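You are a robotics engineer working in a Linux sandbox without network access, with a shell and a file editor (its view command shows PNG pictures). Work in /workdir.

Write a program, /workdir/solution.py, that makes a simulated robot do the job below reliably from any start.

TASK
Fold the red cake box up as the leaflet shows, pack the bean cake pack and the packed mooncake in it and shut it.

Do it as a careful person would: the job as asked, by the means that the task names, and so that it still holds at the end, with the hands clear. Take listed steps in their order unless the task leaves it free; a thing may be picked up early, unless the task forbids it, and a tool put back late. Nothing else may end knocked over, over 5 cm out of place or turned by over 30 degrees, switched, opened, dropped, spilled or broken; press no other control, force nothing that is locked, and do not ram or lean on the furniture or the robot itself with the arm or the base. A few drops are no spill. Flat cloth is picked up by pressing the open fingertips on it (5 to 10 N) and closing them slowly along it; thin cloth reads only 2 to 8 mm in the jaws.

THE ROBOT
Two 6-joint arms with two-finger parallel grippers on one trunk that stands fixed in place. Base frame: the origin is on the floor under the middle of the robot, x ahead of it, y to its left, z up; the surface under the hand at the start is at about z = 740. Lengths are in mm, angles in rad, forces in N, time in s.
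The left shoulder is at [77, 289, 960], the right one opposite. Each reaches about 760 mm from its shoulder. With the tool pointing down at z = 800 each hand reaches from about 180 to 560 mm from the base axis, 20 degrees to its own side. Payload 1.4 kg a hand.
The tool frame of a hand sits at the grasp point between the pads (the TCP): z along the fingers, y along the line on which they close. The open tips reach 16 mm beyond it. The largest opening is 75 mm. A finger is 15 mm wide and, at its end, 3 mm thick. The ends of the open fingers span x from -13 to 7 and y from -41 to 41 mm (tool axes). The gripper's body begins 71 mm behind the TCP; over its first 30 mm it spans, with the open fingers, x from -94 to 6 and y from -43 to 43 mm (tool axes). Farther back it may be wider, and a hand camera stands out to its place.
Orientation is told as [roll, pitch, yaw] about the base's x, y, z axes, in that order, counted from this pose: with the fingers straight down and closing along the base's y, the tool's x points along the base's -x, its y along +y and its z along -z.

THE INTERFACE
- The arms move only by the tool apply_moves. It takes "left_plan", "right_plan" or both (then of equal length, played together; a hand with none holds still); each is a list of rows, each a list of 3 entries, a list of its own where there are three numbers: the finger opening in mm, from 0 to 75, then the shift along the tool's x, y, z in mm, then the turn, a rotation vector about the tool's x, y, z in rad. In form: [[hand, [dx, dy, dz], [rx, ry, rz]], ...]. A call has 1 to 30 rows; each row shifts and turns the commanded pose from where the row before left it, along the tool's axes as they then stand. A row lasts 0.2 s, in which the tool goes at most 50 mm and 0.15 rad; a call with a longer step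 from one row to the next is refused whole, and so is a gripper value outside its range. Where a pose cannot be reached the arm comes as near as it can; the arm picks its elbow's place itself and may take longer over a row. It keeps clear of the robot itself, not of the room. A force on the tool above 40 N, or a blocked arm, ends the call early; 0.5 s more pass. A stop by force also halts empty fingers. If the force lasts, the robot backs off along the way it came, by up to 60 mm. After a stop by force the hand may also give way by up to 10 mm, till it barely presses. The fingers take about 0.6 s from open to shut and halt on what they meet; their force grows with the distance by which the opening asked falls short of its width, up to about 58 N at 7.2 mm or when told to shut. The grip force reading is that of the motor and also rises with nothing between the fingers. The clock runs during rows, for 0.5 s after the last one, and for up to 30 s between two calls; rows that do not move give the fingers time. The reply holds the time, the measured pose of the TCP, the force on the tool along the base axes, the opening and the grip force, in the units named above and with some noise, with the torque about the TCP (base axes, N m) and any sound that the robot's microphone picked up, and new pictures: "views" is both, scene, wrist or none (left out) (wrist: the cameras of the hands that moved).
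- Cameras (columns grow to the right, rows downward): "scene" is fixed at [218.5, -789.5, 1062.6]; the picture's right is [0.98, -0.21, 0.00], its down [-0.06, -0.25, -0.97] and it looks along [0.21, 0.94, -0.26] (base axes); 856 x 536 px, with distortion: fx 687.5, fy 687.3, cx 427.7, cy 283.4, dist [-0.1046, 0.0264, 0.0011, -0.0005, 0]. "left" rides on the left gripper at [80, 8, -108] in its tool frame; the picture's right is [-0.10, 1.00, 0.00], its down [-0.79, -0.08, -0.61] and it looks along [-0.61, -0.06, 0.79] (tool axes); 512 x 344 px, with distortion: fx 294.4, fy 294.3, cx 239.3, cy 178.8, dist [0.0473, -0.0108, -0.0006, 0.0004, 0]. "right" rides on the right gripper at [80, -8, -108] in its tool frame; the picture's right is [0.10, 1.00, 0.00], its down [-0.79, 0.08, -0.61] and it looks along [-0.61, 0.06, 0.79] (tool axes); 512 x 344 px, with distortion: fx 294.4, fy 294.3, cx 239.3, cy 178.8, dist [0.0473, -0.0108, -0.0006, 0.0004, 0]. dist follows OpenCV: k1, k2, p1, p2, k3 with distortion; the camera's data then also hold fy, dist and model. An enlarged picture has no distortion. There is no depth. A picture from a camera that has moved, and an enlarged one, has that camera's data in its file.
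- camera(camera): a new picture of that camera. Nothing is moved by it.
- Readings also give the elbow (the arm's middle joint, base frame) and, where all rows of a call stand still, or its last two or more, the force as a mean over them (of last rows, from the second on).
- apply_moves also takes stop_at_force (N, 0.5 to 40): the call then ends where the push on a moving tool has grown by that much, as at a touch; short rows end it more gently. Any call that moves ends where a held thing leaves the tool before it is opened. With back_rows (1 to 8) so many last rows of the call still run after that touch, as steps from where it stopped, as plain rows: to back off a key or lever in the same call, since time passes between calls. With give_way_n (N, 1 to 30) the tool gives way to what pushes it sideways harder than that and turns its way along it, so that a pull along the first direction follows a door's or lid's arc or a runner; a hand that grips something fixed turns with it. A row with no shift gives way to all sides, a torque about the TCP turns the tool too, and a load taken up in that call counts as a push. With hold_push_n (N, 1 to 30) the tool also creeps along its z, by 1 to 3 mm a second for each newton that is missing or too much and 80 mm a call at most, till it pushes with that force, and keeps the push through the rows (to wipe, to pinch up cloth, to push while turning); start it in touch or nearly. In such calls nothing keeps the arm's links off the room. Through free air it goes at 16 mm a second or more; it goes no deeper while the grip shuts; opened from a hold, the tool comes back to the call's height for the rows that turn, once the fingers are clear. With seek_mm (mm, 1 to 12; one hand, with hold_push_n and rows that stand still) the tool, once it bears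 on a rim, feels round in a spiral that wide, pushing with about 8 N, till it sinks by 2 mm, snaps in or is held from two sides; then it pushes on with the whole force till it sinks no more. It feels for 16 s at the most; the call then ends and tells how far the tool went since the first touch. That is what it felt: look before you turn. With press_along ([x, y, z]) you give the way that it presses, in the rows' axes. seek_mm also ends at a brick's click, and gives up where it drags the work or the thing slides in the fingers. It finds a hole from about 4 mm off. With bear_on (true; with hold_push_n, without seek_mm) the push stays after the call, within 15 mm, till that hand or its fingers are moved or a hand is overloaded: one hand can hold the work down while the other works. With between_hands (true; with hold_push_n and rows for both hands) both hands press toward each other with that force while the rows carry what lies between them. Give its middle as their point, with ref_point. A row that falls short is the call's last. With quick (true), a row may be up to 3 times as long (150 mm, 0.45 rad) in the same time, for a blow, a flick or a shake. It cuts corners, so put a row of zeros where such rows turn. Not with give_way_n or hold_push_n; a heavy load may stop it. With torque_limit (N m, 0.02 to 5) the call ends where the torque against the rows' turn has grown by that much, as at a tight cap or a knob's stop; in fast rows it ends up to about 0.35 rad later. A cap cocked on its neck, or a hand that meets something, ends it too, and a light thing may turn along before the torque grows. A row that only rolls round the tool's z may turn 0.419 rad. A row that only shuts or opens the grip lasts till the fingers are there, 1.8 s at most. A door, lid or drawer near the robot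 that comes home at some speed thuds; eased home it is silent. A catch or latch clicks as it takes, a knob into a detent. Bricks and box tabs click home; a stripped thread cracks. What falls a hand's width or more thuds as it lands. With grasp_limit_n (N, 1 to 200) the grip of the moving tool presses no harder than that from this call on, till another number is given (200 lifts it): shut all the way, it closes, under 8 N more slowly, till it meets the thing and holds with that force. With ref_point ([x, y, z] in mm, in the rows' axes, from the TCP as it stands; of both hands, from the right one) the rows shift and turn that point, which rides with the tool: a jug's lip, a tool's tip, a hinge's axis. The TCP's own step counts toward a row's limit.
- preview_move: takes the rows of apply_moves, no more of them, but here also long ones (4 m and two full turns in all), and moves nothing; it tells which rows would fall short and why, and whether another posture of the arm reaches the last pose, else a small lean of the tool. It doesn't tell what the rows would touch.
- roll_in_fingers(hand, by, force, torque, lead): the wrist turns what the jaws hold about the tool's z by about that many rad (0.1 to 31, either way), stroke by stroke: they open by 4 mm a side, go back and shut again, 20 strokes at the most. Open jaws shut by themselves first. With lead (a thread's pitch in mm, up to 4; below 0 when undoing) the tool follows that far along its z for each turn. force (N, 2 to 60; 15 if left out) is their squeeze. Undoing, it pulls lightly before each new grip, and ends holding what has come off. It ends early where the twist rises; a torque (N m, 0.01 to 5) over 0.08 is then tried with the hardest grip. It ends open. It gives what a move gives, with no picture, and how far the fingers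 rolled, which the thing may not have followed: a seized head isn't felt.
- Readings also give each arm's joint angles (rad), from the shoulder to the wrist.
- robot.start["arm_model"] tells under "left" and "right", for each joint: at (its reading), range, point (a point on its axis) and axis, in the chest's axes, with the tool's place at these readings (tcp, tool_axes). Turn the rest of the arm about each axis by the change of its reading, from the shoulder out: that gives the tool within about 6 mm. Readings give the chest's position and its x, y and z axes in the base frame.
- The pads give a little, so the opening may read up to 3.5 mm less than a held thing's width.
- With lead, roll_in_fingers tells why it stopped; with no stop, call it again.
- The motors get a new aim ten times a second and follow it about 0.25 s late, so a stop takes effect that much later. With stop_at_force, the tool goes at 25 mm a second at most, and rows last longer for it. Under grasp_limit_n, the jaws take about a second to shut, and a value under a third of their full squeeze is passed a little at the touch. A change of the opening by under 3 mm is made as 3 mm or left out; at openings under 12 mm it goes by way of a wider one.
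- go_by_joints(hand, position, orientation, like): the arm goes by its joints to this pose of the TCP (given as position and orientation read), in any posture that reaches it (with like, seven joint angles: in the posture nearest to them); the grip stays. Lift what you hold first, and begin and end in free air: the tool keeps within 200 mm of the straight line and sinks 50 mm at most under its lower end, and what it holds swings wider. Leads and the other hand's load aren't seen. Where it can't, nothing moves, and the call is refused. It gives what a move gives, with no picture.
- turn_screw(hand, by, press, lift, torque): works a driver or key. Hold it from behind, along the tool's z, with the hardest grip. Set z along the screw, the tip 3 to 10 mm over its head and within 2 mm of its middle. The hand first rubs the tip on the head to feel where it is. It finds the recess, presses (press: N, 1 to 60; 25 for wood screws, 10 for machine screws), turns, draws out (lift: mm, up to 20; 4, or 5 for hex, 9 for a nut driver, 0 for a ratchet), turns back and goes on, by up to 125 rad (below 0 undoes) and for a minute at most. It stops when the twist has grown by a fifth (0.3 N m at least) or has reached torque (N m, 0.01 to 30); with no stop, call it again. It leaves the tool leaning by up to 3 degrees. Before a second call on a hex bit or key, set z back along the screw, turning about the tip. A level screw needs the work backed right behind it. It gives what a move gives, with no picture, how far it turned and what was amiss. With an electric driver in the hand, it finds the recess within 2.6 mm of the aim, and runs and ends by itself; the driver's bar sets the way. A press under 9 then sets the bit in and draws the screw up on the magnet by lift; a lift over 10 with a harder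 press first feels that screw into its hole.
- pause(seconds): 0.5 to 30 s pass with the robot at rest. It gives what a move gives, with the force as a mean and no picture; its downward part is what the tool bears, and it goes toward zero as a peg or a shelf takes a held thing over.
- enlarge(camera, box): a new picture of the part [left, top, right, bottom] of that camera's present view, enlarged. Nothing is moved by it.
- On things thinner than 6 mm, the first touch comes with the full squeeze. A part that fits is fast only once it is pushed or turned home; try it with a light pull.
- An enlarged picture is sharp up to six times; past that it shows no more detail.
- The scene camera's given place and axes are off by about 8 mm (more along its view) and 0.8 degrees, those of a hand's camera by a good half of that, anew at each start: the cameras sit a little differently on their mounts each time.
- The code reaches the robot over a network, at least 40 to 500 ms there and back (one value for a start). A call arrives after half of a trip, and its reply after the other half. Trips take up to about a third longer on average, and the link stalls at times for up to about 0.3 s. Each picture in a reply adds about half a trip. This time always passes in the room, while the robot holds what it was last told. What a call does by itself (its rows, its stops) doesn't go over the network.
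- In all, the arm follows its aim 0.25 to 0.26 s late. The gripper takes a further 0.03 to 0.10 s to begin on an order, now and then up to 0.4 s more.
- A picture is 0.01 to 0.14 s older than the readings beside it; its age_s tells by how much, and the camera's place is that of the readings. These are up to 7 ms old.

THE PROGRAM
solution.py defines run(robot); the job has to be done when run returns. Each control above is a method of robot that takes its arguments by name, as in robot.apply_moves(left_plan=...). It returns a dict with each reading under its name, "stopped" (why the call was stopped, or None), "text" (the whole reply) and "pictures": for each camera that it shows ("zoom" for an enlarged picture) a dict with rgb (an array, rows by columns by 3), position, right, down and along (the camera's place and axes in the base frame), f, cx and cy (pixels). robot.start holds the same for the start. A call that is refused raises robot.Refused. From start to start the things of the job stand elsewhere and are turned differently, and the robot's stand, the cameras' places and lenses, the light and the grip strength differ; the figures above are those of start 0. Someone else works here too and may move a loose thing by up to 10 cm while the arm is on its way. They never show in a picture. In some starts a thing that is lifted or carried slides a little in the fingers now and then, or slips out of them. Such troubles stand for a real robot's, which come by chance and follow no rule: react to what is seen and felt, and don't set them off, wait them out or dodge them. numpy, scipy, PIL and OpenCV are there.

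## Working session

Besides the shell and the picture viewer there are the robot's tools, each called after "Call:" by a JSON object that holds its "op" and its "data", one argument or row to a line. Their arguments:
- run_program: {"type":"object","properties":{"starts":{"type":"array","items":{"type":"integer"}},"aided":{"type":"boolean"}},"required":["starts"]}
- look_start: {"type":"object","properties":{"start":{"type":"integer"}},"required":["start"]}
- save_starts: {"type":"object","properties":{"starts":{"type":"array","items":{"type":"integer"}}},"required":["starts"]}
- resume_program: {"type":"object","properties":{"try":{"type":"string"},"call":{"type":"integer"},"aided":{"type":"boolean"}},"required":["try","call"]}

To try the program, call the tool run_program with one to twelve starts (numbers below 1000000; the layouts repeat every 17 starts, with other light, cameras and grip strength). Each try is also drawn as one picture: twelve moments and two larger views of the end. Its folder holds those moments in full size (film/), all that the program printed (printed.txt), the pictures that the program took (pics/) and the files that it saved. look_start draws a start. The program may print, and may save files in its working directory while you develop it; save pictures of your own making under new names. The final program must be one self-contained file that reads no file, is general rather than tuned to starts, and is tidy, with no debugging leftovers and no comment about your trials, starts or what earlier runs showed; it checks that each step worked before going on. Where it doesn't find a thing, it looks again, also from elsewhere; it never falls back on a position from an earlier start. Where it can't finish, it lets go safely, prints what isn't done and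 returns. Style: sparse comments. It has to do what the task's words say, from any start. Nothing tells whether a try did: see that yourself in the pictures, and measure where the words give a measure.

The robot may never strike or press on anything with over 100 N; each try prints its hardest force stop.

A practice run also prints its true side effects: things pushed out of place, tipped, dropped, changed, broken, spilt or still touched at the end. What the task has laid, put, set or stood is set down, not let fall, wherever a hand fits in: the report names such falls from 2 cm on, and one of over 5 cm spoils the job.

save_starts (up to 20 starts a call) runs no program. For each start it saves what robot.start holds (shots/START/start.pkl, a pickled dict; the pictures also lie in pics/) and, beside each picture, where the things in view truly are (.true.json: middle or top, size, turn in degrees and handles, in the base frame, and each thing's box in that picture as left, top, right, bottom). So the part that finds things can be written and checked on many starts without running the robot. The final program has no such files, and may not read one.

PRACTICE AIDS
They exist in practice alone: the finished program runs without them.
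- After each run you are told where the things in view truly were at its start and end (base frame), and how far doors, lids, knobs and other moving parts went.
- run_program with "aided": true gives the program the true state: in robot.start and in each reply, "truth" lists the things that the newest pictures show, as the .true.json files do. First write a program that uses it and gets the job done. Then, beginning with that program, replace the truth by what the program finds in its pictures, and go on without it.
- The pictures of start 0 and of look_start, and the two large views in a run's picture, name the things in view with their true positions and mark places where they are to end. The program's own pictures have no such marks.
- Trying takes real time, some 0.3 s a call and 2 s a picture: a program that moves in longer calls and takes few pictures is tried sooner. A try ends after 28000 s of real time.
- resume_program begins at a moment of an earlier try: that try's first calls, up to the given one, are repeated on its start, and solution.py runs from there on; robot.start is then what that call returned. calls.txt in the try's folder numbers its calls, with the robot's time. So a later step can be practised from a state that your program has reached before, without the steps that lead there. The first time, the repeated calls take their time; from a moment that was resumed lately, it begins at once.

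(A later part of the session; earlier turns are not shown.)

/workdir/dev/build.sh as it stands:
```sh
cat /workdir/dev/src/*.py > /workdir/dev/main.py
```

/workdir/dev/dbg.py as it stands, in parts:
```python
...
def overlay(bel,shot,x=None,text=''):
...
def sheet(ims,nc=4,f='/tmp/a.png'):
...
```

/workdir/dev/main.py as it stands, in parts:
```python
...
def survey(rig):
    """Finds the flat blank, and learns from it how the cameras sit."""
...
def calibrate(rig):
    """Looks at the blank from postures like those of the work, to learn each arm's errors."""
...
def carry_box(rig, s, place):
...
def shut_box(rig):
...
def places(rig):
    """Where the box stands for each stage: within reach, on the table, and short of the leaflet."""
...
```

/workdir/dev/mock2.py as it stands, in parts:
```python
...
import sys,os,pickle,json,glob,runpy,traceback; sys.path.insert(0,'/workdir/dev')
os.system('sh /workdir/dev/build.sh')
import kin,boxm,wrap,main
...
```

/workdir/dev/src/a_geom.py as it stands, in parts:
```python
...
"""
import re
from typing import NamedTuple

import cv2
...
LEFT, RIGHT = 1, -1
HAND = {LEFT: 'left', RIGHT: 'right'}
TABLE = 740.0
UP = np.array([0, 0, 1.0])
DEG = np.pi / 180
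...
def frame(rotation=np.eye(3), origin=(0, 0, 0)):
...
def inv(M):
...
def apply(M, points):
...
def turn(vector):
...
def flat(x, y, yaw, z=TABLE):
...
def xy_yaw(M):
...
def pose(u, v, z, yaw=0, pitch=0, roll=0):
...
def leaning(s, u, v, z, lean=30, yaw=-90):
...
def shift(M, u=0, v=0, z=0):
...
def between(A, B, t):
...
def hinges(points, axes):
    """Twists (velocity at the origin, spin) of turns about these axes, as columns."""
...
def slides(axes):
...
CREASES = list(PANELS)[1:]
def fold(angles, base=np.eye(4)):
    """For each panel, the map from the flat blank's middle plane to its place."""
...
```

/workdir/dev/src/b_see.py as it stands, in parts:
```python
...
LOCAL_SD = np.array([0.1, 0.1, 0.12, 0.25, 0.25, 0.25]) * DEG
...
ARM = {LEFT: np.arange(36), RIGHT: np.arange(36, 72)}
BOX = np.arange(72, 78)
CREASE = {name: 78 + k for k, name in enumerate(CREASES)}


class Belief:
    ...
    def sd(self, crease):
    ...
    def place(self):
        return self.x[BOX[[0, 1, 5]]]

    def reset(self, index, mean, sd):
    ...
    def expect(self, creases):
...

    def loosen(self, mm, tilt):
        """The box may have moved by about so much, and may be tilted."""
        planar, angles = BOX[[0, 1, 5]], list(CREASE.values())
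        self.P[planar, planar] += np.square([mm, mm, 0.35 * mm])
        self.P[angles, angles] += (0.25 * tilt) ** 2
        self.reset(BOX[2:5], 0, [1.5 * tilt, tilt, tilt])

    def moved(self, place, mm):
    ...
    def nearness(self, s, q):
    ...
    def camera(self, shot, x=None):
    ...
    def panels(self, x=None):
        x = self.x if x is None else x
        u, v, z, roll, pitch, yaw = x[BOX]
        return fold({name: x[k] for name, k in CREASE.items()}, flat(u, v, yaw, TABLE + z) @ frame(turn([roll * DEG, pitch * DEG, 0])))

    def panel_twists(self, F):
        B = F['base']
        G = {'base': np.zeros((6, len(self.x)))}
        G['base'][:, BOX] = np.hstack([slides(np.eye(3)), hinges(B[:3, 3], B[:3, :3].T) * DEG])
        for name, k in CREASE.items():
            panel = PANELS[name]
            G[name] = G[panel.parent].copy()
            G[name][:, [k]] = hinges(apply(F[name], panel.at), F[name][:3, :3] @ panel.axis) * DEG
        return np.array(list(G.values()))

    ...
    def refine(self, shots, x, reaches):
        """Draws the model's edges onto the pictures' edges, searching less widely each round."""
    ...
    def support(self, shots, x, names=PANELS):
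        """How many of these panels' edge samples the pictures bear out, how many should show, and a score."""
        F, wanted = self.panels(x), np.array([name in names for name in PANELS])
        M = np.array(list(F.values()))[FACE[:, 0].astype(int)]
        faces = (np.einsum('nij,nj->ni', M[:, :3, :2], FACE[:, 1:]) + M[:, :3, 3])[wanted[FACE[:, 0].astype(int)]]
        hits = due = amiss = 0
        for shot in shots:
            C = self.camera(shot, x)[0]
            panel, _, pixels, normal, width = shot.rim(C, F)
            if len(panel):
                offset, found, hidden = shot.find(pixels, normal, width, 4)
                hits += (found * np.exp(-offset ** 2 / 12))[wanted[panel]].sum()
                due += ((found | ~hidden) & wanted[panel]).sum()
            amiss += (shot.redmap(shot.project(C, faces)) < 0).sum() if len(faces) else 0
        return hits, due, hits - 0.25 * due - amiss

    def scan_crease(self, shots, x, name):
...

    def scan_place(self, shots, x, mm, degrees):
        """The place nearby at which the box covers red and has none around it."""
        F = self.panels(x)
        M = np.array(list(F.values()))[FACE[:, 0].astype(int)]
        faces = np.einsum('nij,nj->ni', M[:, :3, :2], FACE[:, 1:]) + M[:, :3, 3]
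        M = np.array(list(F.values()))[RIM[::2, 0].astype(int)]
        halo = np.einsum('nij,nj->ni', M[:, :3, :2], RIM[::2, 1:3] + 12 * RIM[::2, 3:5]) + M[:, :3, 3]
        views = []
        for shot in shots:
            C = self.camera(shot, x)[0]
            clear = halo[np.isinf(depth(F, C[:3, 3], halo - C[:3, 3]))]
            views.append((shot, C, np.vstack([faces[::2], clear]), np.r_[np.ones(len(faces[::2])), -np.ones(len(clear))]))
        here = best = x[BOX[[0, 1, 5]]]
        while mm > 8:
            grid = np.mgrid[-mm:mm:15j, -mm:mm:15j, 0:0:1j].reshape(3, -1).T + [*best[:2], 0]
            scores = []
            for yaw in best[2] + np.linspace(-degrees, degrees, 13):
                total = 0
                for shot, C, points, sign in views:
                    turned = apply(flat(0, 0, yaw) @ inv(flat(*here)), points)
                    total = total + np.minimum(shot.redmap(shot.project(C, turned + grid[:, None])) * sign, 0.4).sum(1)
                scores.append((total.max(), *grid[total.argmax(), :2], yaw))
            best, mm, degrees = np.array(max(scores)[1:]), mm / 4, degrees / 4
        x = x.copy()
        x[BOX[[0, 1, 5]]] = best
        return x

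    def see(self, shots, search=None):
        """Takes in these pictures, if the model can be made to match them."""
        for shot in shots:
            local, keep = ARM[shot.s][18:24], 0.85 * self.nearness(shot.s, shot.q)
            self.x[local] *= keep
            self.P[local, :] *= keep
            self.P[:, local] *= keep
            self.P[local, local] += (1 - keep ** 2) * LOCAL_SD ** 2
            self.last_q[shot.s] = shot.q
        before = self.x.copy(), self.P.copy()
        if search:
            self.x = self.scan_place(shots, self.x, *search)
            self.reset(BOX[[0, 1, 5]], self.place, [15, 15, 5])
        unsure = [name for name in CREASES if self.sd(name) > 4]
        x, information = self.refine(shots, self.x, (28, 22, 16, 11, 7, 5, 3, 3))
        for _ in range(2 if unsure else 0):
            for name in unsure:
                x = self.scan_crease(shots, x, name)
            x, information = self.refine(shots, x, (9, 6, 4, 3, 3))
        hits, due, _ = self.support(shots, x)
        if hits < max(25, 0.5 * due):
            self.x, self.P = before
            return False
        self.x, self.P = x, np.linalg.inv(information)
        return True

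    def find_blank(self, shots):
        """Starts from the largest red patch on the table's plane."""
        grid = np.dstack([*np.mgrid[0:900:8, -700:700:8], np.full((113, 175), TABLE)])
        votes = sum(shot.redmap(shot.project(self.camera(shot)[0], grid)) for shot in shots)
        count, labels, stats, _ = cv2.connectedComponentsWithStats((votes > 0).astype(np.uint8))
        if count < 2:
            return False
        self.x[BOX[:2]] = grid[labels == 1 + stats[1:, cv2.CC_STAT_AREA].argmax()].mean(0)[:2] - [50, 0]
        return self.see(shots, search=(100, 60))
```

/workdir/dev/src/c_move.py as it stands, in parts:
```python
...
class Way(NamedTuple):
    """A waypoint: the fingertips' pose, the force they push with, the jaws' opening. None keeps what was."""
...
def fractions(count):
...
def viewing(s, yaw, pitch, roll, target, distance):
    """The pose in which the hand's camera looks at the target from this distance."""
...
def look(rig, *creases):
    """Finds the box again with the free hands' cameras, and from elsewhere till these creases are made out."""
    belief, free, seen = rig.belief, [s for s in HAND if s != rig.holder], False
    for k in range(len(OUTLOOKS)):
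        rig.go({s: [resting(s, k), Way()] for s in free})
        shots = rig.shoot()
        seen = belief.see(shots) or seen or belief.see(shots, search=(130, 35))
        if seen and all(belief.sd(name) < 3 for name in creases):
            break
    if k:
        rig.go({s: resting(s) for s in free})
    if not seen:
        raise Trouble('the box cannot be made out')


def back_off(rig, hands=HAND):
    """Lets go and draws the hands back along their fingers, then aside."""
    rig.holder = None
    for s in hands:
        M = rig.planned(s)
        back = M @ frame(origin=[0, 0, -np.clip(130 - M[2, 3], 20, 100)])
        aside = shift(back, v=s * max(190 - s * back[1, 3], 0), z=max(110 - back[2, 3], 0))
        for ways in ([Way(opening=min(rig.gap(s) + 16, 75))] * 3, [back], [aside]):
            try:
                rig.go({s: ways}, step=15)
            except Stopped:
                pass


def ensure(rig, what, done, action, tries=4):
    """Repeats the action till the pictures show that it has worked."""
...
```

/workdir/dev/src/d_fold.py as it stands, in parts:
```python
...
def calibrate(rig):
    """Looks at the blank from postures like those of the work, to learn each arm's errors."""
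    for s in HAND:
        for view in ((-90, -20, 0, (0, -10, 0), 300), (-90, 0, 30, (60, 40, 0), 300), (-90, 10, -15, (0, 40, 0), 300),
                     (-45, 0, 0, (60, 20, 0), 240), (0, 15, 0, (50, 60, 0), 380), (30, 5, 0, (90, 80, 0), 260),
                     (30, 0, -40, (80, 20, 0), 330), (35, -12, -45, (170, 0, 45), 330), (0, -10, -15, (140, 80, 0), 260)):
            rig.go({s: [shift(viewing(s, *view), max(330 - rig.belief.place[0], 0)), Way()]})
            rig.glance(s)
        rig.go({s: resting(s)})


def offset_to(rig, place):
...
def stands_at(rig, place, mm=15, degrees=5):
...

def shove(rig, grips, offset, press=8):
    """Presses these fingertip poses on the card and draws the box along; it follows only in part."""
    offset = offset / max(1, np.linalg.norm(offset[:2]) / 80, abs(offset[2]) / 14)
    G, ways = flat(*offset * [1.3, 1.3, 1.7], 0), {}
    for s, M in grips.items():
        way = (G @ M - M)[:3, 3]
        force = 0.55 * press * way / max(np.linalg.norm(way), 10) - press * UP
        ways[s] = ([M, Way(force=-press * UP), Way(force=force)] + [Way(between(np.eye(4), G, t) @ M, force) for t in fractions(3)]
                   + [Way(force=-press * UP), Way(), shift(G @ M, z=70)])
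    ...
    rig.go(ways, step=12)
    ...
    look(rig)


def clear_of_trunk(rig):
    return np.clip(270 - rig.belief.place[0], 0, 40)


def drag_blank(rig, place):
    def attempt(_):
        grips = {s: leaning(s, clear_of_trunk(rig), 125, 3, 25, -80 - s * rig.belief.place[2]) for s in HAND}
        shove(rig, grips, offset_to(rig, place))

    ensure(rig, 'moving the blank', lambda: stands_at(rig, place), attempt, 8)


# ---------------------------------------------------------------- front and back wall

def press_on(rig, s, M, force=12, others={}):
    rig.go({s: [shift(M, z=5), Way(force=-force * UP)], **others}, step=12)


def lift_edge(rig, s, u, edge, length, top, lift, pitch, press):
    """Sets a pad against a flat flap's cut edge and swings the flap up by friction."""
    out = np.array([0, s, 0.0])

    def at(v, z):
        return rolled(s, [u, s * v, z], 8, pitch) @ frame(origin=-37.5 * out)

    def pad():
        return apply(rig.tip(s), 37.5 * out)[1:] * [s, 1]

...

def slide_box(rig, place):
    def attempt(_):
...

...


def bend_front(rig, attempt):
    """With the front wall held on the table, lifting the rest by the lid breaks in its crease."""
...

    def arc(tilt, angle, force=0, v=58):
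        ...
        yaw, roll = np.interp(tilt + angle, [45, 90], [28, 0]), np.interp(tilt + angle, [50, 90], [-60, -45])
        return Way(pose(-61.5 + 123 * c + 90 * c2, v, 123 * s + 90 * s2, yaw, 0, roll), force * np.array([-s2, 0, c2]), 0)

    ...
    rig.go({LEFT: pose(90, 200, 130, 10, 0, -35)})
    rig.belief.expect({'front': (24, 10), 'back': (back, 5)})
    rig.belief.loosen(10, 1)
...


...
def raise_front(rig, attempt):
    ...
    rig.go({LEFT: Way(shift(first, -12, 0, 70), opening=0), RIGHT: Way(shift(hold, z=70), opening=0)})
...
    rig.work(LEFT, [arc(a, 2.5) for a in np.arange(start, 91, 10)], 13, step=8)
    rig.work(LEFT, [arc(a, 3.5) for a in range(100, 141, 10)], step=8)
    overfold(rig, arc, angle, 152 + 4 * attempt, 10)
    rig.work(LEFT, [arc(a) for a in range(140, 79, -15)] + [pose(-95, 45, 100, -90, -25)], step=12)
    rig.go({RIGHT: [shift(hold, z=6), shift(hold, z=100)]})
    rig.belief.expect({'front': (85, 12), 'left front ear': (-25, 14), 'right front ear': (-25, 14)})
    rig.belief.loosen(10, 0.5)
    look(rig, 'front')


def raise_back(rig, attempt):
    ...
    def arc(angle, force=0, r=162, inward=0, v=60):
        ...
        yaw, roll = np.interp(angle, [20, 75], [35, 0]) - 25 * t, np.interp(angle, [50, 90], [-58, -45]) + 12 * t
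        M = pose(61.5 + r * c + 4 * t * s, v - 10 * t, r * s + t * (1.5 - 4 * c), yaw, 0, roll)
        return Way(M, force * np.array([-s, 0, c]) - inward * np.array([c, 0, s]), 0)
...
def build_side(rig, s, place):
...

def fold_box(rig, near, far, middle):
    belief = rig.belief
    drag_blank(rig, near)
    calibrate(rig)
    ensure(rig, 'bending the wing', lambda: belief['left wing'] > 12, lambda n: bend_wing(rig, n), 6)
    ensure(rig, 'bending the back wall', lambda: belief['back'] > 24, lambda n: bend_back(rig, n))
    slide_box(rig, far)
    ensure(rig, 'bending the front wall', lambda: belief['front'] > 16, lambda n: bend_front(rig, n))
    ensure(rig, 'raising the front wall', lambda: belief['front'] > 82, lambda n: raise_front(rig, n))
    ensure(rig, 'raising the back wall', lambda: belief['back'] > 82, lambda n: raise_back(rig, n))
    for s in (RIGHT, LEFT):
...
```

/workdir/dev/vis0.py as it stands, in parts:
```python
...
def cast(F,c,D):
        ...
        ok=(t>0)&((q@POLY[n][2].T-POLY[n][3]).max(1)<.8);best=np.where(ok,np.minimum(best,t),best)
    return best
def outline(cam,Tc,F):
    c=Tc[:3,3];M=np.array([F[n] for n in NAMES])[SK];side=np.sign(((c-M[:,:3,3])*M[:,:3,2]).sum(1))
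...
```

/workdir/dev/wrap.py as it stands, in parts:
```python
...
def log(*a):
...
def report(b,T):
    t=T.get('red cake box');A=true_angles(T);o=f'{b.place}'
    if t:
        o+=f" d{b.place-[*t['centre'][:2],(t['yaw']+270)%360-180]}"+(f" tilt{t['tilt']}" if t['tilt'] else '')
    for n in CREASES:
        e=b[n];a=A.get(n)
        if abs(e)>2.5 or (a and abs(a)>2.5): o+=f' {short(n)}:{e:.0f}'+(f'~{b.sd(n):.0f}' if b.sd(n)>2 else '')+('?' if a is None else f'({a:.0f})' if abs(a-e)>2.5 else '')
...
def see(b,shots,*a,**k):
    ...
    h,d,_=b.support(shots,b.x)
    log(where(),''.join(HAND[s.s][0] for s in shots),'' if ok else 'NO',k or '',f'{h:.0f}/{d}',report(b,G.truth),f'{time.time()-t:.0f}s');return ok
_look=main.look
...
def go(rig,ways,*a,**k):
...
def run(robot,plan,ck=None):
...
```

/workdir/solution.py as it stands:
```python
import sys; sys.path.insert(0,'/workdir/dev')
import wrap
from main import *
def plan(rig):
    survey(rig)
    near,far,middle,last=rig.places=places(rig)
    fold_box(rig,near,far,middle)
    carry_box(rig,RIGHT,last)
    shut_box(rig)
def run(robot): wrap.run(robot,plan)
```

Call:
{"op": "run_program", "data": {
  "starts": [1],
  "aided": true
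}}

```text
start 1: the program ran to its end; ended at 296 s after 126 calls; force stops 0; side effects: none; picture: runs/082_start1/film.png
truly, at the start (base frame, mm): red cake box middle [379.0, 122.0, 741.0], turned -80.0 degrees; bean cake pack middle [292.0, -196.0, 750.0], turned 46.0 degrees; red cake box inside top [383.0, 123.0, 743.0], turned -80.0 degrees; packed mooncake middle [425.0, -250.0, 751.0], turned -151.0 degrees; red cake box left outer wall middle [359.0, 243.0, 741.0], turned to 0.0 degrees (shut 90.0, open 0.0); red cake box front wall middle [286.0, 106.0, 741.0], turned to 0.0 degrees (shut 90.0, open 0.0); red cake box left front ear middle [268.0, 217.0, 741.0], turned to -0.0 degrees (shut 90.0, open 0.0); red cake box left wall top middle [353.0, 280.0, 741.0], turned to 0.0 degrees (shut 90.0, open 0.0); red cake box back wall middle [474.0, 138.0, 741.0], turned to -0.0 degrees (shut 90.0, open 0.0); red cake box left back ear middle [453.0, 249.0, 741.0], turned to 0.0 degrees (shut 90.0, open 0.0); red cake box left inner wall middle [347.0, 316.0, 741.0], turned to 0.0 degrees (shut 90.0, open 0.0); red cake box right outer wall middle [400.0, 1.0, 741.0], turned to 0.0 degrees (shut 90.0, open 0.0); red cake box right front ear middle [305.0, -5.0, 741.0], turned to -0.0 degrees (shut 90.0, open 0.0); red cake box right back ear middle [491.0, 27.0, 741.0], turned to 0.0 degrees (shut 90.0, open 0.0); red cake box right wall top middle [406.0, -36.0, 741.0], turned to 0.0 degrees (shut 90.0, open 0.0); red cake box left lid wing middle [550.0, 255.0, 741.0], turned to 0.0 degrees (shut 90.0, open 0.0)
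truly, at the end (base frame, mm): red cake box middle [394.0, 105.0, 760.0], turned -114.0 degrees; bean cake pack middle [292.0, -196.0, 750.0], turned 46.0 degrees; red cake box inside top [398.0, 103.0, 760.0], turned -114.0 degrees; packed mooncake middle [425.0, -250.0, 751.0], turned -151.0 degrees; red cake box left front ear middle [387.0, 232.0, 810.0], turned to -6.6 degrees (shut 90.0, open 0.0); red cake box right front ear middle [294.0, 27.0, 810.0], turned to -6.6 degrees (shut 90.0, open 0.0); red cake box right inner wall middle [313.0, -74.0, 760.0], turned to 0.0 degrees (shut 90.0, open 0.0); red cake box right wall top middle [328.0, -41.0, 760.0], turned to 0.2 degrees (shut 90.0, open 0.0); red cake box left inner wall middle [475.0, 284.0, 760.0], turned to -0.0 degrees (shut 90.0, open 0.0); red cake box left wall top middle [459.0, 251.0, 760.0], turned to 0.2 degrees (shut 90.0, open 0.0); red cake box right outer wall middle [344.0, -7.0, 760.0], turned to 0.0 degrees (shut 90.0, open 0.0); red cake box left outer wall middle [444.0, 217.0, 760.0], turned to 0.0 degrees (shut 90.0, open 0.0); red cake box front wall middle [344.0, 128.0, 811.0], turned to 79.5 degrees (shut 90.0, open 0.0); red cake box right back ear middle [431.0, -35.0, 743.0], turned to 0.0 degrees (shut 90.0, open 0.0); red cake box left back ear middle [524.0, 170.0, 743.0], turned to -0.5 degrees (shut 90.0, open 0.0); red cake box back wall middle [479.0, 67.0, 743.0], turned to 18.5 degrees (shut 90.0, open 0.0)
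truly, parts that move: red cake box left outer wall turns from 90 (shut) to 0 (open) degrees: 0 at the start, -0.3 to 0.4 on the way, 0 at the end; red cake box front wall turns from 90 (shut) to 0 (open) degrees: 0 at the start, 0 to 144.2 on the way, 79.5 at the end; red cake box left front ear turns from 90 (shut) to 0 (open) degrees: -0 at the start, -19.9 to -0 on the way, -6.6 at the end; red cake box left wall top turns from 90 (shut) to 0 (open) degrees: 0 at the start, 0 to 0.2 on the way, 0.2 at the end; red cake box back wall turns from 90 (shut) to 0 (open) degrees: -0 at the start, -0.1 to 66 on the way, 18.5 at the end; red cake box left back ear turns from 90 (shut) to 0 (open) degrees: 0 at the start, -0.9 to 0.9 on the way, -0.5 at the end; red cake box left inner wall turns from 90 (shut) to 0 (open) degrees: 0 at the start, 0 to 0 on the way, -0 at the end; red cake box right outer wall turns from 90 (shut) to 0 (open) degrees: 0 at the start, 0 to 1.4 on the way, 0 at the end
TROUBLE the box cannot be made out ['fold_box', 'ensure', '<lambda>', 'raise_front', 'look_', 'look']
calls 126 t 296.4 real 360
```

```bash
cd /workdir
cd runs/082_start1; tail -n +14 log.txt | cut -c1-230; grep -n "raise_front\|overfold" moves.txt | cut -c1-200
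```

```text
43 calibrate>glance r   253/276 [333.5 113.4  -0.9] d[-0.5 -8.6 -0.9] 0s
45 calibrate>glance r   163/168 [333.7 113.7  -0.9] d[-0.3 -8.3 -0.9] 0s
47 calibrate>glance r   144/154 [333.7 114.2  -0.9] d[-0.3 -7.8 -0.9] 0s
49 calibrate>glance r   273/288 [333.7 114.2  -0.9] d[-0.3 -7.8 -0.9] 0s
51 calibrate>glance r   160/168 [333.7 114.4  -0.9] d[-0.3 -7.6 -0.9] 0s
53 calibrate>glance r   189/199 [333.7 114.4  -0.9] d[-0.3 -7.6 -0.9] 0s
55 calibrate>glance r   149/154 [333.6 114.4  -0.9] d[-0.4 -7.6 -0.9] 0s
57 calibrate>glance r   184/201 [333.4 114.3  -0.9] d[-0.6 -7.7 -0.9] 0s
62 bend_wing>lift_edge>glance l   50/77 [333.6 114.1  -0.9] d[-0.4 -7.9 -0.9] 0s
70 bend_wing>look lr   577/591 [334.4 114.1  -0.9] d[ 0.4 -7.9 -0.9] lwin:16? 1s
72 bend_back>glance l   81/87 [333.8 113.9  -0.9] d[-0.2 -8.1 -0.9] lwin:16 0s
80 bend_back>look lr   531/557 [343.1 110.1  -9.9] d[ 1.1 -8.9 -0.9] back:23? lwin:25? 3s
82 bend_back>glance l   73/85 [342.7 110.1  -9.9] d[ 0.7 -8.9 -0.9] back:22 lwin:25 0s
90 bend_back>look lr   541/568 [345.8 110.  -12.8] d[ 0.8 -9.  -0.8] back:26? lwin:27? 3s
95 slide_box>shove>look lr   518/560 [383.3 113.7 -13.2] d[  2.3 -10.3  -1.2] back:25? lwin:27 0s
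104 bend_front>look lr   448/521 [386.6  96.9 -22.3] d[ 0.6 -9.1 -1.3] front:24 back:17? lwin:27? 2s
116 raise_front>look lr NO  88/591 [386.6  96.9 -22.3] d[-7.4 -8.1  1.7] tilt17 front:85~12(80) back:17 lfe:-25~14(-7) lwin:27? rfe:-25~14(-7) 4s
116 raise_front>look lr NO {'search': (130, 35)} 89/592 [386.6  96.9 -22.3] d[-7.4 -8.1  1.7] tilt17 front:85~12(80) back:17 lfe:-25~14(-7) lwin:27? rfe:-25~14(-7) 5s
119 raise_front>look lr NO  86/663 [386.6  96.9 -22.3] d[-7.4 -8.1  1.7] tilt17 front:85~12(80) back:17? lfe:-25~14(-7) lwin:27? rfe:-25~14(-7) 4s
119 raise_front>look lr NO {'search': (130, 35)} 86/664 [386.6  96.9 -22.3] d[-7.4 -8.1  1.7] tilt17 front:85~12(80) back:17? lfe:-25~14(-7) lwin:27? rfe:-25~14(-7) 4s
122 raise_front>look lr NO  44/567 [386.6  96.9 -22.3] d[-7.4 -8.1  1.7] tilt17 front:85~12(80) back:17 lfe:-25~14(-7) lwin:27? rfe:-25~14(-7) 4s
122 raise_front>look lr NO {'search': (130, 35)} 44/567 [386.6  96.9 -22.3] d[-7.4 -8.1  1.7] tilt17 front:85~12(80) back:17 lfe:-25~14(-7) lwin:27? rfe:-25~14(-7) 5s
125 raise_front>look lr NO  52/574 [386.6  96.9 -22.3] d[-7.4 -8.1  1.7] tilt17 front:85~12(80) back:17? lfe:-25~14(-7) lwin:27? rfe:-25~14(-7) 4s
125 raise_front>look lr NO {'search': (130, 35)} 52/574 [386.6  96.9 -22.3] d[-7.4 -8.1  1.7] tilt17 front:85~12(80) back:17? lfe:-25~14(-7) lwin:27? rfe:-25~14(-7) 5s
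63:105 raise_front l[-137.   43.   78.] w[-138.   45.   80.] F[ 0.5  0.1 -0.3] o0.0 r[ 20. -56.  73.] w[ 18. -54.  70.] F[-0.5 -0.   0.3] o0.0
64:106 raise_front>press_on r[ 16. -57.   4.] w[ 18. -55.   5.] F[  2.    1.5 -15.1] o0.0 l[-136.   43.    8.] w[-136.   45.    9.] F[0.4 0.1 0.2] o0.0
65:107 raise_front l[-75.  46.  50.] w[-72.  45.  51.] F[ 3.8 -0.3  0.2] o0.0 r[ 15. -57.   5.] w[ 18. -55.   5.] F[ -0.9  -1.  -14.1] o0.0
66:108 raise_front l[-24.  46.  37.] w[-25.  45.  38.] F[ 3.8  0.3 -3.4] o0.0 r[ 15. -56.   5.] w[ 18. -55.   5.] F[  0.2   0.4 -14.1] o0.0
67:109 raise_front>overfold l[-21.  46.  35.] w[-21.  45.  33.] F[ 6.3 -0.1 -6.5] o0.0 r[ 18. -56.   5.] w[ 18. -55.   5.] F[  0.7   0.3 -11.5] o0.0
68:110 raise_front>overfold l[-19.  46.  32.] w[-18.  45.  30.] F[ 6.9 -0.5 -9.4] o0.0 r[ 19. -57.   5.] w[ 18. -55.   5.] F[ -0.4   0.8 -10.9] o0.0
69:111 raise_front>overfold l[-16.  47.  31.] w[-17.  45.  28.] F[  7.9  -0.3 -12.7] o0.0 r[ 18. -56.   5.] w[ 18. -55.   5.] F[ 0.8 -0.1 -9.9] o0.0
70:112 raise_front l[-95.  46.  99.] w[-95.  45. 100.] F[0.4 0.3 2.2] o0.0 r[ 19. -57.   5.] w[ 18. -55.   5.] F[ -0.4   0.5 -13.7] o0.0
71:113 raise_front r[ 20. -56.  98.] w[ 19. -56. 100.] F[1.8 1.8 1.4] o0.0
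72:114 raise_front>look l[-71. 186. 212.] w[-70. 187. 213.] F[-1.7 -0.4 -0.8] o75.1 r[ -68. -185.  214.] w[ -70. -187.  213.] F[-0.7 -0.4  0.6] o75.1
73:117 raise_front>look l[ 35. 208. 227.] w[ 36. 209. 227.] F[1.7 0.5 0.3] o75.1 r[  37. -208.  227.] w[  36. -209.  227.] F[1.2 1.7 1. ] o75.1
74:120 raise_front>look l[-85. 173. 176.] w[-82. 174. 175.] F[-0.8  0.6  0.7] o75.1 r[ -80. -175.  176.] w[ -82. -174.  175.] F[-0.6 -1.2  0.3] o75.1
75:123 raise_front>look l[ 14. 188. 135.] w[ 15. 191. 136.] F[2.7 0.8 0.5] o75.1 r[  16. -191.  137.] w[  15. -191.  136.] F[ 0.7 -0.1 -0.7] o75.1
76:126 raise_front>look l[-69. 186. 215.] w[-69. 187. 214.] F[ 0.2  0.3 -0.1] o75.1 r[ -67. -187.  214.] w[ -69. -187.  214.] F[0.6 2.7 1.4] o75.1
```

View /workdir/runs/082_start1/film.png

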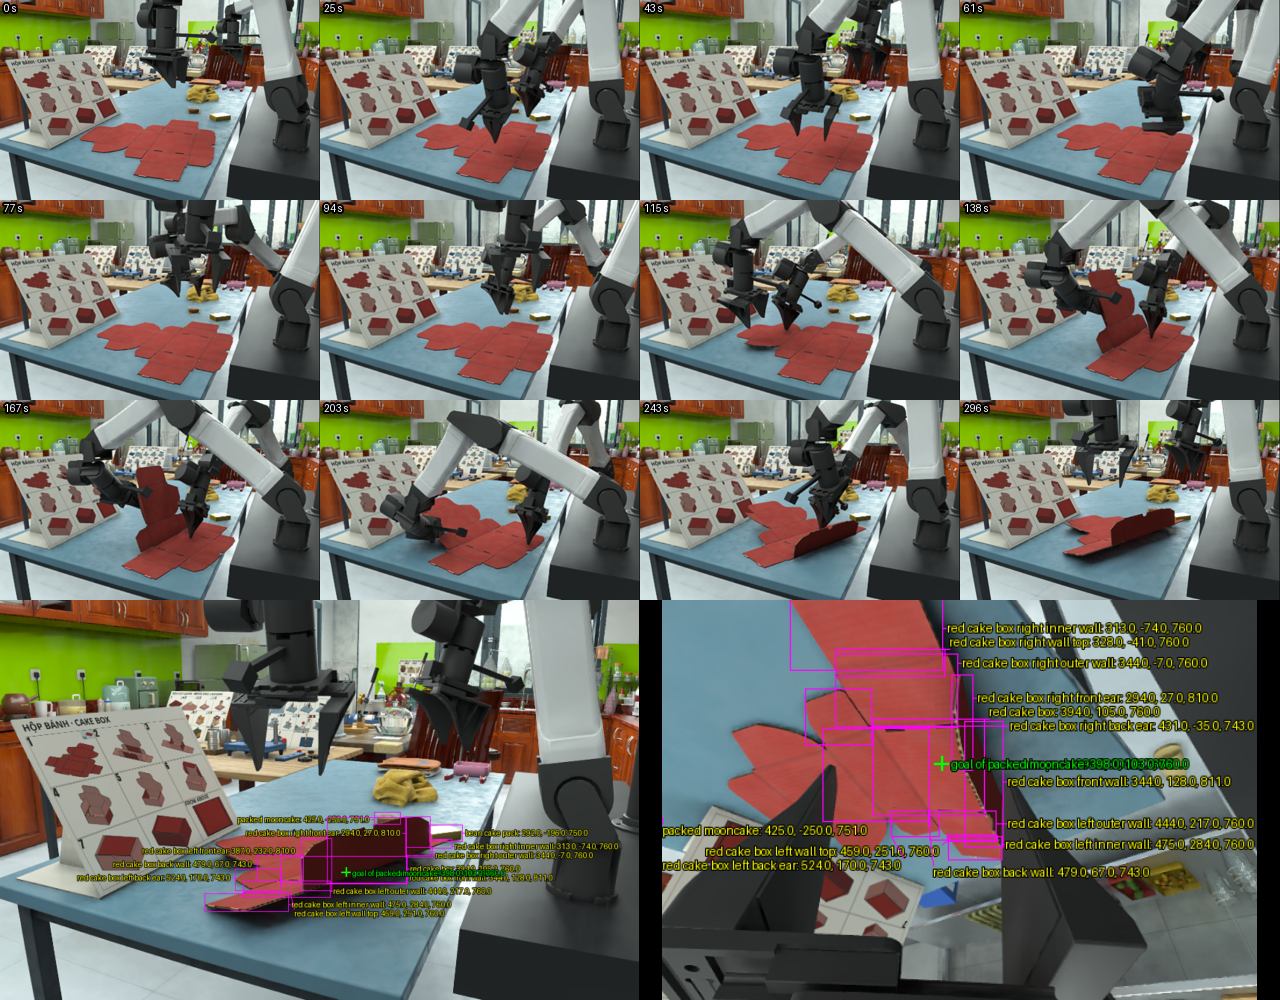

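```bash
cd /workdir; python3 - <<'EOF'
p='/workdir/dev/src/a_geom.py';s=open(p).read()
s=s.replace("import re\nfrom typing","import copy\nimport re\nfrom typing")
open(p,'w').write(s)
p='/workdir/dev/src/b_see.py';s=open(p).read()
s=s.replace('''        return fold({name: x[k] for name, k in CREASE.items()}, flat(u, v, yaw, TABLE + z) @ frame(turn([roll * DEG, pitch * DEG, 0])))
''','''        R = turn([roll * DEG, pitch * DEG, 0])
        return fold({name: x[k] for name, k in CREASE.items()}, flat(u, v, yaw, TABLE + z) @ frame(R, HEEL - R @ HEEL))
''')
s=s.replace('''np.hstack([slides(np.eye(3)), hinges(B[:3, 3], B[:3, :3].T) * DEG])''','''np.hstack([slides(np.eye(3)), hinges(apply(B, HEEL), B[:3, :2].T) * DEG, hinges(B[:3, 3], UP) * DEG])''')
s=s.replace('''CREASE = {name: 78 + k for k, name in enumerate(CREASES)}
''','''PLACE, TILT, HEEL = BOX[[0, 1, 5]], BOX[4], np.array([61.5, 0, 0])
CREASE = {name: 78 + k for k, name in enumerate(CREASES)}
''')
a=s.index('    def see(self, shots, search=None):');b=s.index('    def find_blank')
s=s[:a]+'''    def variant(self):
        other = copy.copy(self)
        other.x, other.P = self.x.copy(), self.P.copy()
        return other

    def guesses(self, shots, search):
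        """The box as expected, tipped back onto its lid, or shoved elsewhere."""
        guesses = [self]
        if search and 8 < self['back'] < 55:
            guesses.append(self.variant())
            guesses[1].reset([TILT, CREASE['back']], self['back'], 8)
            guesses[1].P[TILT, CREASE['back']] = guesses[1].P[CREASE['back'], TILT] = 55
        yield from guesses
        for guess in guesses if search else ():
            shoved = guess.variant()
            shoved.reset(PLACE, guess.scan_place(shots, *search), [15, 15, 5])
            yield shoved

    def fit(self, shots):
        unsure = [name for name in CREASES if self.sd(name) > 4]
        x, information = self.refine(shots, self.x, (28, 22, 16, 11, 7, 5, 3, 3))
        for _ in range(2 if unsure else 0):
            for name in unsure:
                x = self.scan_crease(shots, x, name)
            x, information = self.refine(shots, x, (9, 6, 4, 3, 3))
        hits, due, score = self.support(shots, x)
        return score, hits / max(due, 50), x, np.linalg.inv(information)

    def see(self, shots, search=None):
        """Takes in these pictures, if the model can be made to match them."""
        for shot in shots:
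            local, keep = ARM[shot.s][18:24], 0.85 * self.nearness(shot.s, shot.q)
            self.x[local] *= keep
            self.P[local, :] *= keep
            self.P[:, local] *= keep
            self.P[local, local] += (1 - keep ** 2) * LOCAL_SD ** 2
            self.last_q[shot.s] = shot.q
        fits = []
        for guess in self.guesses(shots, search):
            fits.append(guess.fit(shots))
            if fits[-1][1] > 0.8:
                break
        _, share, x, P = max(fits, key=lambda fit: fit[0])
        if share > 0.5:
            self.x, self.P = x, P
        return share > 0.5

'''+s[b:]
s=s.replace('''    def scan_place(self, shots, x, mm, degrees):
        """The place nearby at which the box covers red and has none around it."""
        F = self.panels(x)''','''    def scan_place(self, shots, mm, degrees):
        """The place nearby at which the box covers red and has none around it."""
        F = self.panels()''').replace('''            C = self.camera(shot, x)[0]
            clear =''','''            C = self.camera(shot)[0]
            clear =''').replace('''        x = x.copy()
        x[BOX[[0, 1, 5]]] = best
        return x
''','''        return best
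''').replace("here = best = x[BOX[[0, 1, 5]]]","here = best = self.place")
s=s.replace('''        planar, angles = BOX[[0, 1, 5]], list(CREASE.values())
        self.P[planar, planar] +=''','''        angles = list(CREASE.values())
        self.P[PLACE, PLACE] +=''').replace("self.x[BOX[[0, 1, 5]]]","self.x[PLACE]")
open(p,'w').write(s)
p='/workdir/dev/src/c_move.py';s=open(p).read()
s=s.replace("seen = belief.see(shots) or seen or belief.see(shots, search=(130, 35))","seen = belief.see(shots, None if seen else (130, 35)) or seen")
open(p,'w').write(s)
p='/workdir/dev/src/d_fold.py';s=open(p).read()
a=s.index('def slide_box');b=s.index('def bend_front')
s=s[:a]+s[b:]
a=s.index('def shove');b=s.index('# ---------------------------------------------------------------- front and back')
s=s[:a]+'''def clear_of_trunk(rig):
    return np.clip(270 - rig.belief.place[0], 0, 40)


def shove(rig, place, press=8):
    """Both hands press on the flat side flaps and draw the blank along; it follows only in part."""
    offset = offset_to(rig, place)
    offset /= max(1, np.linalg.norm(offset[:2]) / 80, abs(offset[2]) / 14)
    grips = {s: leaning(s, clear_of_trunk(rig), 125, 3, 25, -80 - s * rig.belief.place[2]) for s in HAND}
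    G, ways = flat(*offset * [1.3, 1.3, 1.7], 0), {}
    for s, M in grips.items():
        way = (G @ M - M)[:3, 3]
        force = 0.55 * press * way / max(np.linalg.norm(way), 10) - press * UP
        ways[s] = ([M, Way(force=-press * UP), Way(force=force)] + [Way(between(np.eye(4), G, t) @ M, force) for t in fractions(3)]
                   + [Way(force=-press * UP), Way(), shift(G @ M, z=70)])
    rig.go({s: [Way(shift(M, z=70), opening=0), shift(M, z=20)] for s, M in grips.items()})
    rig.go(ways, step=12)
    rig.belief.moved(xy_yaw(rig.box @ flat(*offset, 0)), 5 + 0.2 * np.linalg.norm(offset[:2]) + abs(offset[2]))
    rig.belief.doubt(3, 'back')
    look(rig)


def drag_blank(rig, place, mm=12, degrees=5):
    ensure(rig, 'moving the blank', lambda: stands_at(rig, place, mm, degrees), lambda _: shove(rig, place), 8)


'''+s[b:]
s=s.replace('''        return Way(pose(-61.5 + 123 * c + 90 * c2, v, 123 * s + 90 * s2, yaw, 0, roll)''','''        return Way(pose(-61.5 + 123 * c + 90 * c2, v, max(123 * s + 90 * s2, 6), yaw, 0, roll)''')
s=s.replace("rig.belief.expect({'front': (24, 10), 'back': (back, 5)})","rig.belief.expect({'front': (24, 10), 'back': (back - 4, 7)})")
s=s.replace('''    press_on(rig, RIGHT, hold, 13, {LEFT: [shift(first, -12), shift(first, -10)]})
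''','''    press_on(rig, RIGHT, hold, 13)
    rig.go({LEFT: [shift(first, -12), shift(first, -10)]}, step=12)
''').replace("152 + 4 * attempt","157 + 4 * attempt")
s=s.replace('''(-25, 14)})
    rig.belief.loosen(10, 0.5)
    look(rig, 'front')''','''(-25, 14)})
    rig.belief.doubt(5, 'back')
    rig.belief.loosen(10, 0.5)
    look(rig, 'front')''')
s=s.replace("r * s + t * (1.5 - 4 * c), yaw","max(r * s, 6) + t * (1.5 - 4 * c), yaw")
a=s.index('def fold_box')
s=s[:a]+'''def fold_box(rig, near, far, middle):
    belief = rig.belief
    for what, crease, least, step, place in (
            ('bending the wing', 'left wing', 12, bend_wing, near), ('bending the back wall', 'back', 18, bend_back, near),
            ('bending the front wall', 'front', 16, bend_front, far), ('raising the front wall', 'front', 83, raise_front, far),
            ('raising the back wall', 'back', 83, raise_back, far)):
        def attempt(number):
            drag_blank(rig, place, 14, 7)
            step(rig, number)

        ensure(rig, what, lambda: belief[crease] > least, attempt, 5)
    for s in (RIGHT, LEFT):
        ensure(rig, f'locking the {HAND[s]} side', lambda: s in rig.locked, lambda _: build_side(rig, s, middle))


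'''
s=s.replace('''            rig.go({s: [shift(viewing(s, *view), max(330 - rig.belief.place[0], 0)), Way()]})
''','''            with suppress(Stopped):
                rig.go({s: [shift(viewing(s, *view), max(330 - rig.belief.place[0], 0)), Way()]})
''')
open(p,'w').write(s)
p='/workdir/dev/src/b_see.py';s=open(p).read()
s=s.replace('''    def loosen(self''','''    def doubt(self, degrees, *creases):
        """These creases, if bent, may have given a little."""
        self.expect({name: (self[name], max(degrees, self.sd(name))) for name in creases if abs(self[name]) > 3})

    def loosen(self''')
open(p,'w').write(s)
p='/workdir/dev/src/a_geom.py';s=open(p).read()
s=s.replace("import re\nfrom typing","import re\nfrom contextlib import suppress\nfrom typing")
open(p,'w').write(s)
p='/workdir/dev/src/c_move.py';s=open(p).read()
s=s.replace('''            try:
                rig.go({s: ways}, step=15)
            except Stopped:
                pass
''','''            with suppress(Stopped):
                rig.go({s: ways}, step=15)
''')
open(p,'w').write(s)
p='/workdir/dev/wrap.py';s=open(p).read()
s=s.replace("'' if ok else 'NO',k or '',","'' if ok else 'NO',").replace('''    for n in CREASES:
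        e=b[n]''','''    if abs(b.x[TILT])>1.5: o+=f' T{b.x[TILT]:.0f}'
    for n in CREASES:
        e=b[n]''').replace("o=f'{b.place}'","o=f'{b.place.round()}'").replace("d{b.place-[*t['centre'][:2],(t['yaw']+270)%360-180]}","d{(b.place-[*t['centre'][:2],(t['yaw']+270)%360-180]).round()}").replace("    for n in CREASES:\n        e=b[n]","    o=o.replace('.','')\n    for n in CREASES:\n        e=b[n]")
open(p,'w').write(s)
EOF
cat > dev/replay.py <<'EOF'
"""python3 dev/replay.py RUN CALL... : refit saved looks; overlays to /tmp/a.png"""
import sys,os,glob,pickle,time;sys.path.insert(0,'/workdir/dev');os.system('sh /workdir/dev/build.sh')
import wrap
from dbg import *
def load(run,f):
    d=pickle.load(open(f,'rb'));b=pickle.load(open(os.path.dirname(f)+'/belief0.pkl','rb'));b.x,b.P,b.last_q=d['pre']
    for s in d['shots']: s.rgb=cv2.imdecode(s.rgb,1).astype(np.float32)
    return b,d
def files(run,calls):
    R=glob.glob(f'/workdir/runs/{int(run):03d}*')[0]
    return [sorted(glob.glob(f'{R}/see_{int(c):04d}*'))[0] for c in calls] if calls else sorted(glob.glob(f'{R}/see_*'))
if __name__=='__main__':
    ims=[]
    for f in files(sys.argv[1],sys.argv[2:]):
        b,d=load(sys.argv[1],f);t=time.time()
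        if os.environ.get('OLD'): b.x=d['post'];ok=d['ok']
        else: ok=b.see(d['shots'],(130,35) if 'look' in d['where'] else None)
        h,n,sc=b.support(d['shots'],b.x);print(d['n'],d['where'],ok,f'{h:.0f}/{n} {sc:.0f}',wrap.report(b,d['truth']),f'{time.time()-t:.0f}s')
        ims+=[overlay(b,s,text=f"{d['n']} {HAND[s.s]}") for s in d['shots']]
    sheet(ims[:12],2 if len(ims)<5 else 3 if len(ims)==6 else 4)
EOF
sed -i 's/    near,far,middle,last=rig.places=places(rig)/    near,far,middle,last=rig.places=places(rig)\n    drag_blank(rig,near);calibrate(rig)/' solution.py
python3 dev/replay.py 82 104 116
```

```text
104 bend_front>look True 443/521 310 [386  97 -22] d[ 0 -9 -1] front:24 back:17? lwin:27? 2s
116 raise_front>look True 483/565 325 [391  98 -25] d[-3 -7 -1] tilt17 T16 front:79 back:18 lfe:-5 lwin:27? rfe:-8 10s
```

View /tmp/a.png

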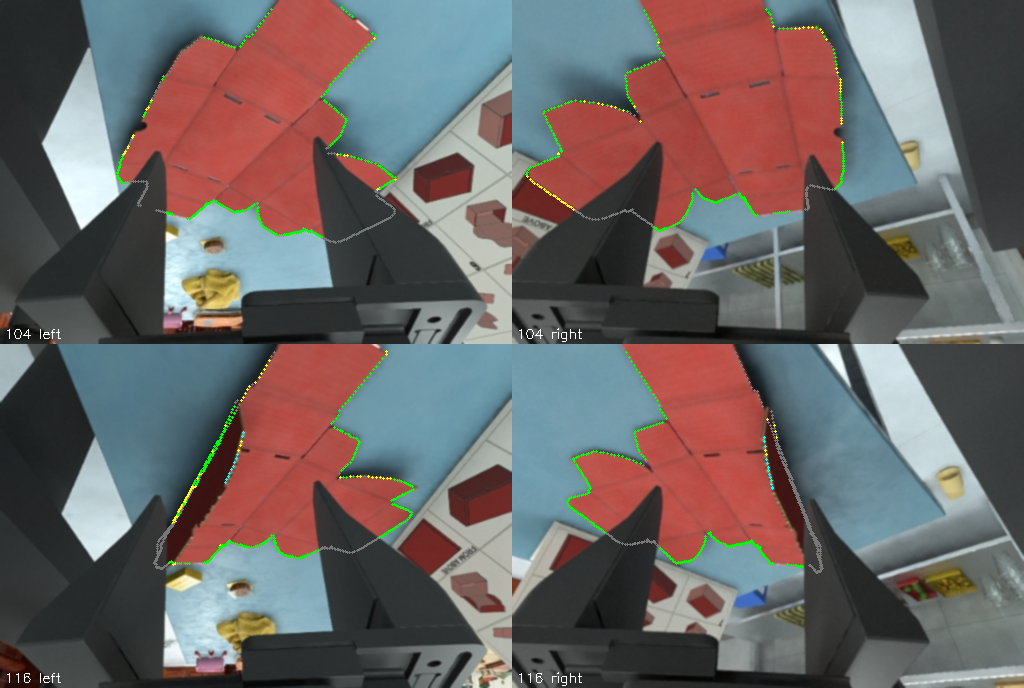

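```bash
cd /workdir; cat > dev/mk.py <<'EOF'
"""python3 dev/mk.py [RUN CALL] ['plan body'] : writes a dev solution.py"""
import sys,os
os.system('sh /workdir/dev/build.sh');a=sys.argv[1:]
ck=(int(a[0]),int(a[1])) if a and a[0].isdigit() else None
body=a[-1] if a and not a[-1].isdigit() else open('/workdir/dev/plan.txt').read()
open('/workdir/solution.py','w').write("import sys; sys.path.insert(0,'/workdir/dev')\nimport wrap,main\nfrom main import *\nlook=wrap.look_\ndef plan(rig):\n"+''.join('    '+l+'\n' for l in body.strip('\n').split('\n'))+f"def run(robot): wrap.run(robot,plan,{ck})\n")
EOF
cat > dev/plan.txt <<'EOF'
if not hasattr(rig,'places'):
    survey(rig);rig.places=places(rig);drag_blank(rig,rig.places[0]);calibrate(rig)
near,far,middle,last=rig.places
fold_box(rig,near,far,middle)
carry_box(rig,RIGHT,last)
shut_box(rig)
EOF
python3 dev/mk.py; python3 dev/mock2.py 1 | cut -c1-150; python3 dev/mk.py 82 104
```

```text
== start 1 [379.0, 122.0, 741.0]
calls 189 t 531.7000000000003 real 10
!! survey:840 | l lean 8, r lean 8
!! drag_blank:892 shove:885 | r body 6
!! calibrate:856 | r lean 11
!! bend_wing:931 lift_edge:922 | fing-body 23
!! raise_front:1011 | body-body 26
!! fold_ear:1100 | r body 14, l lean 8
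!! roll_side:1163 | body-j5 21, j5-j5 27
!! fold_tuck:1260 | l lean 6
!! fold_tuck:1263 | l lean 8
```

Call:
{"op": "resume_program", "data": {
  "try": "082_start1",
  "call": 104,
  "aided": true
}}

```text
start 1: the program ran to its end; ended at 528 s after 139 calls; force stops 0; side effects: none; picture: runs/083_start1/film.png
truly, at the start (base frame, mm): red cake box middle [379.0, 122.0, 741.0], turned -80.0 degrees; bean cake pack middle [292.0, -196.0, 750.0], turned 46.0 degrees; red cake box inside top [383.0, 123.0, 743.0], turned -80.0 degrees; packed mooncake middle [425.0, -250.0, 751.0], turned -151.0 degrees; red cake box left outer wall middle [359.0, 243.0, 741.0], turned to 0.0 degrees (shut 90.0, open 0.0); red cake box front wall middle [286.0, 106.0, 741.0], turned to 0.0 degrees (shut 90.0, open 0.0); red cake box left front ear middle [268.0, 217.0, 741.0], turned to -0.0 degrees (shut 90.0, open 0.0); red cake box left wall top middle [353.0, 280.0, 741.0], turned to 0.0 degrees (shut 90.0, open 0.0); red cake box back wall middle [474.0, 138.0, 741.0], turned to -0.0 degrees (shut 90.0, open 0.0); red cake box left back ear middle [453.0, 249.0, 741.0], turned to 0.0 degrees (shut 90.0, open 0.0); red cake box left inner wall middle [347.0, 316.0, 741.0], turned to 0.0 degrees (shut 90.0, open 0.0); red cake box right outer wall middle [400.0, 1.0, 741.0], turned to 0.0 degrees (shut 90.0, open 0.0); red cake box right front ear middle [305.0, -5.0, 741.0], turned to -0.0 degrees (shut 90.0, open 0.0); red cake box right back ear middle [491.0, 27.0, 741.0], turned to 0.0 degrees (shut 90.0, open 0.0); red cake box right wall top middle [406.0, -36.0, 741.0], turned to 0.0 degrees (shut 90.0, open 0.0); red cake box left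 lid wing middle [550.0, 255.0, 741.0], turned to 0.0 degrees (shut 90.0, open 0.0)
truly, at the end (base frame, mm): red cake box middle [365.0, 123.0, 741.0], turned -90.0 degrees; bean cake pack middle [292.0, -196.0, 750.0], turned 46.0 degrees; red cake box inside top [369.0, 123.0, 743.0], turned -90.0 degrees; packed mooncake middle [425.0, -250.0, 751.0], turned -151.0 degrees; red cake box left lid wing middle [449.0, 225.0, 868.0], turned to 21.6 degrees (shut 90.0, open 0.0); red cake box right front ear middle [292.0, 12.0, 773.0], turned to -21.0 degrees (shut 90.0, open 0.0); red cake box left front ear middle [290.0, 234.0, 773.0], turned to -21.1 degrees (shut 90.0, open 0.0); red cake box right lid wing middle [460.0, 22.0, 866.0], turned to 0.0 degrees (shut 90.0, open 0.0); red cake box right inner wall middle [367.0, -73.0, 742.0], turned to -0.0 degrees (shut 90.0, open 0.0); red cake box right wall top middle [367.0, -36.0, 742.0], turned to 1.0 degrees (shut 90.0, open 0.0); red cake box left inner wall middle [364.0, 320.0, 742.0], turned to -0.2 degrees (shut 90.0, open 0.0); red cake box left wall top middle [364.0, 283.0, 742.0], turned to 0.2 degrees (shut 90.0, open 0.0); red cake box right back ear middle [408.0, 36.0, 780.0], turned to 85.0 degrees (shut 90.0, open 0.0); red cake box right outer wall middle [366.0, 1.0, 742.0], turned to 0.0 degrees (shut 90.0, open 0.0); red cake box left outer wall middle [364.0, 246.0, 742.0], turned to 0.0 degrees (shut 90.0, open 0.0); red cake box left back ear middle [443.0, 235.0, 771.0], turned to -20.3 degrees (shut 90.0, open 0.0)
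truly, parts that move: red cake box left outer wall turns from 90 (shut) to 0 (open) degrees: 0 at the start, -0.3 to 0.4 on the way, 0 at the end; red cake box front wall turns from 90 (shut) to 0 (open) degrees: 0 at the start, 0 to 150.4 on the way, 85.1 at the end; red cake box left front ear turns from 90 (shut) to 0 (open) degrees: -0 at the start, -39 to -0 on the way, -21.1 at the end; red cake box left wall top turns from 90 (shut) to 0 (open) degrees: 0 at the start, 0 to 0.4 on the way, 0.2 at the end; red cake box back wall turns from 90 (shut) to 0 (open) degrees: -0 at the start, -0.1 to 151.5 on the way, 76.5 at the end; red cake box left back ear turns from 90 (shut) to 0 (open) degrees: 0 at the start, -37.5 to 0.9 on the way, -20.3 at the end; red cake box left inner wall turns from 90 (shut) to 0 (open) degrees: 0 at the start, -0.2 to 0 on the way, -0.2 at the end; red cake box right outer wall turns from 90 (shut) to 0 (open) degrees: 0 at the start, 0 to 1.9 on the way, 0 at the end
folding the right front ear: right hand out of reach, approached as far as the arm can: row 15 (row 15: the arm would meet the robot's body; short by 18.0 mm and 0.0 rad)
folding the right front ear: right hand out of reach, approached as far as the arm can: row 14 (row 14: the arm would meet the robot's body; short by 7.0 mm and 0.0 rad)
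folding the right front ear: right hand out of reach, approached as far as the arm can: row 15 (row 15: the arm would meet the robot's body; short by 25.0 mm and 0.0 rad)
folding the right front ear: right hand out of reach, approached as far as the arm can: row 15 (row 15: the arm would meet the robot's body; short by 23.0 mm and 0.0 rad)
TROUBLE folding the right front ear ['fold_box', 'ensure', '<lambda>', 'build_side', 'ensure']
calls 243 t 527.1 real 577
```

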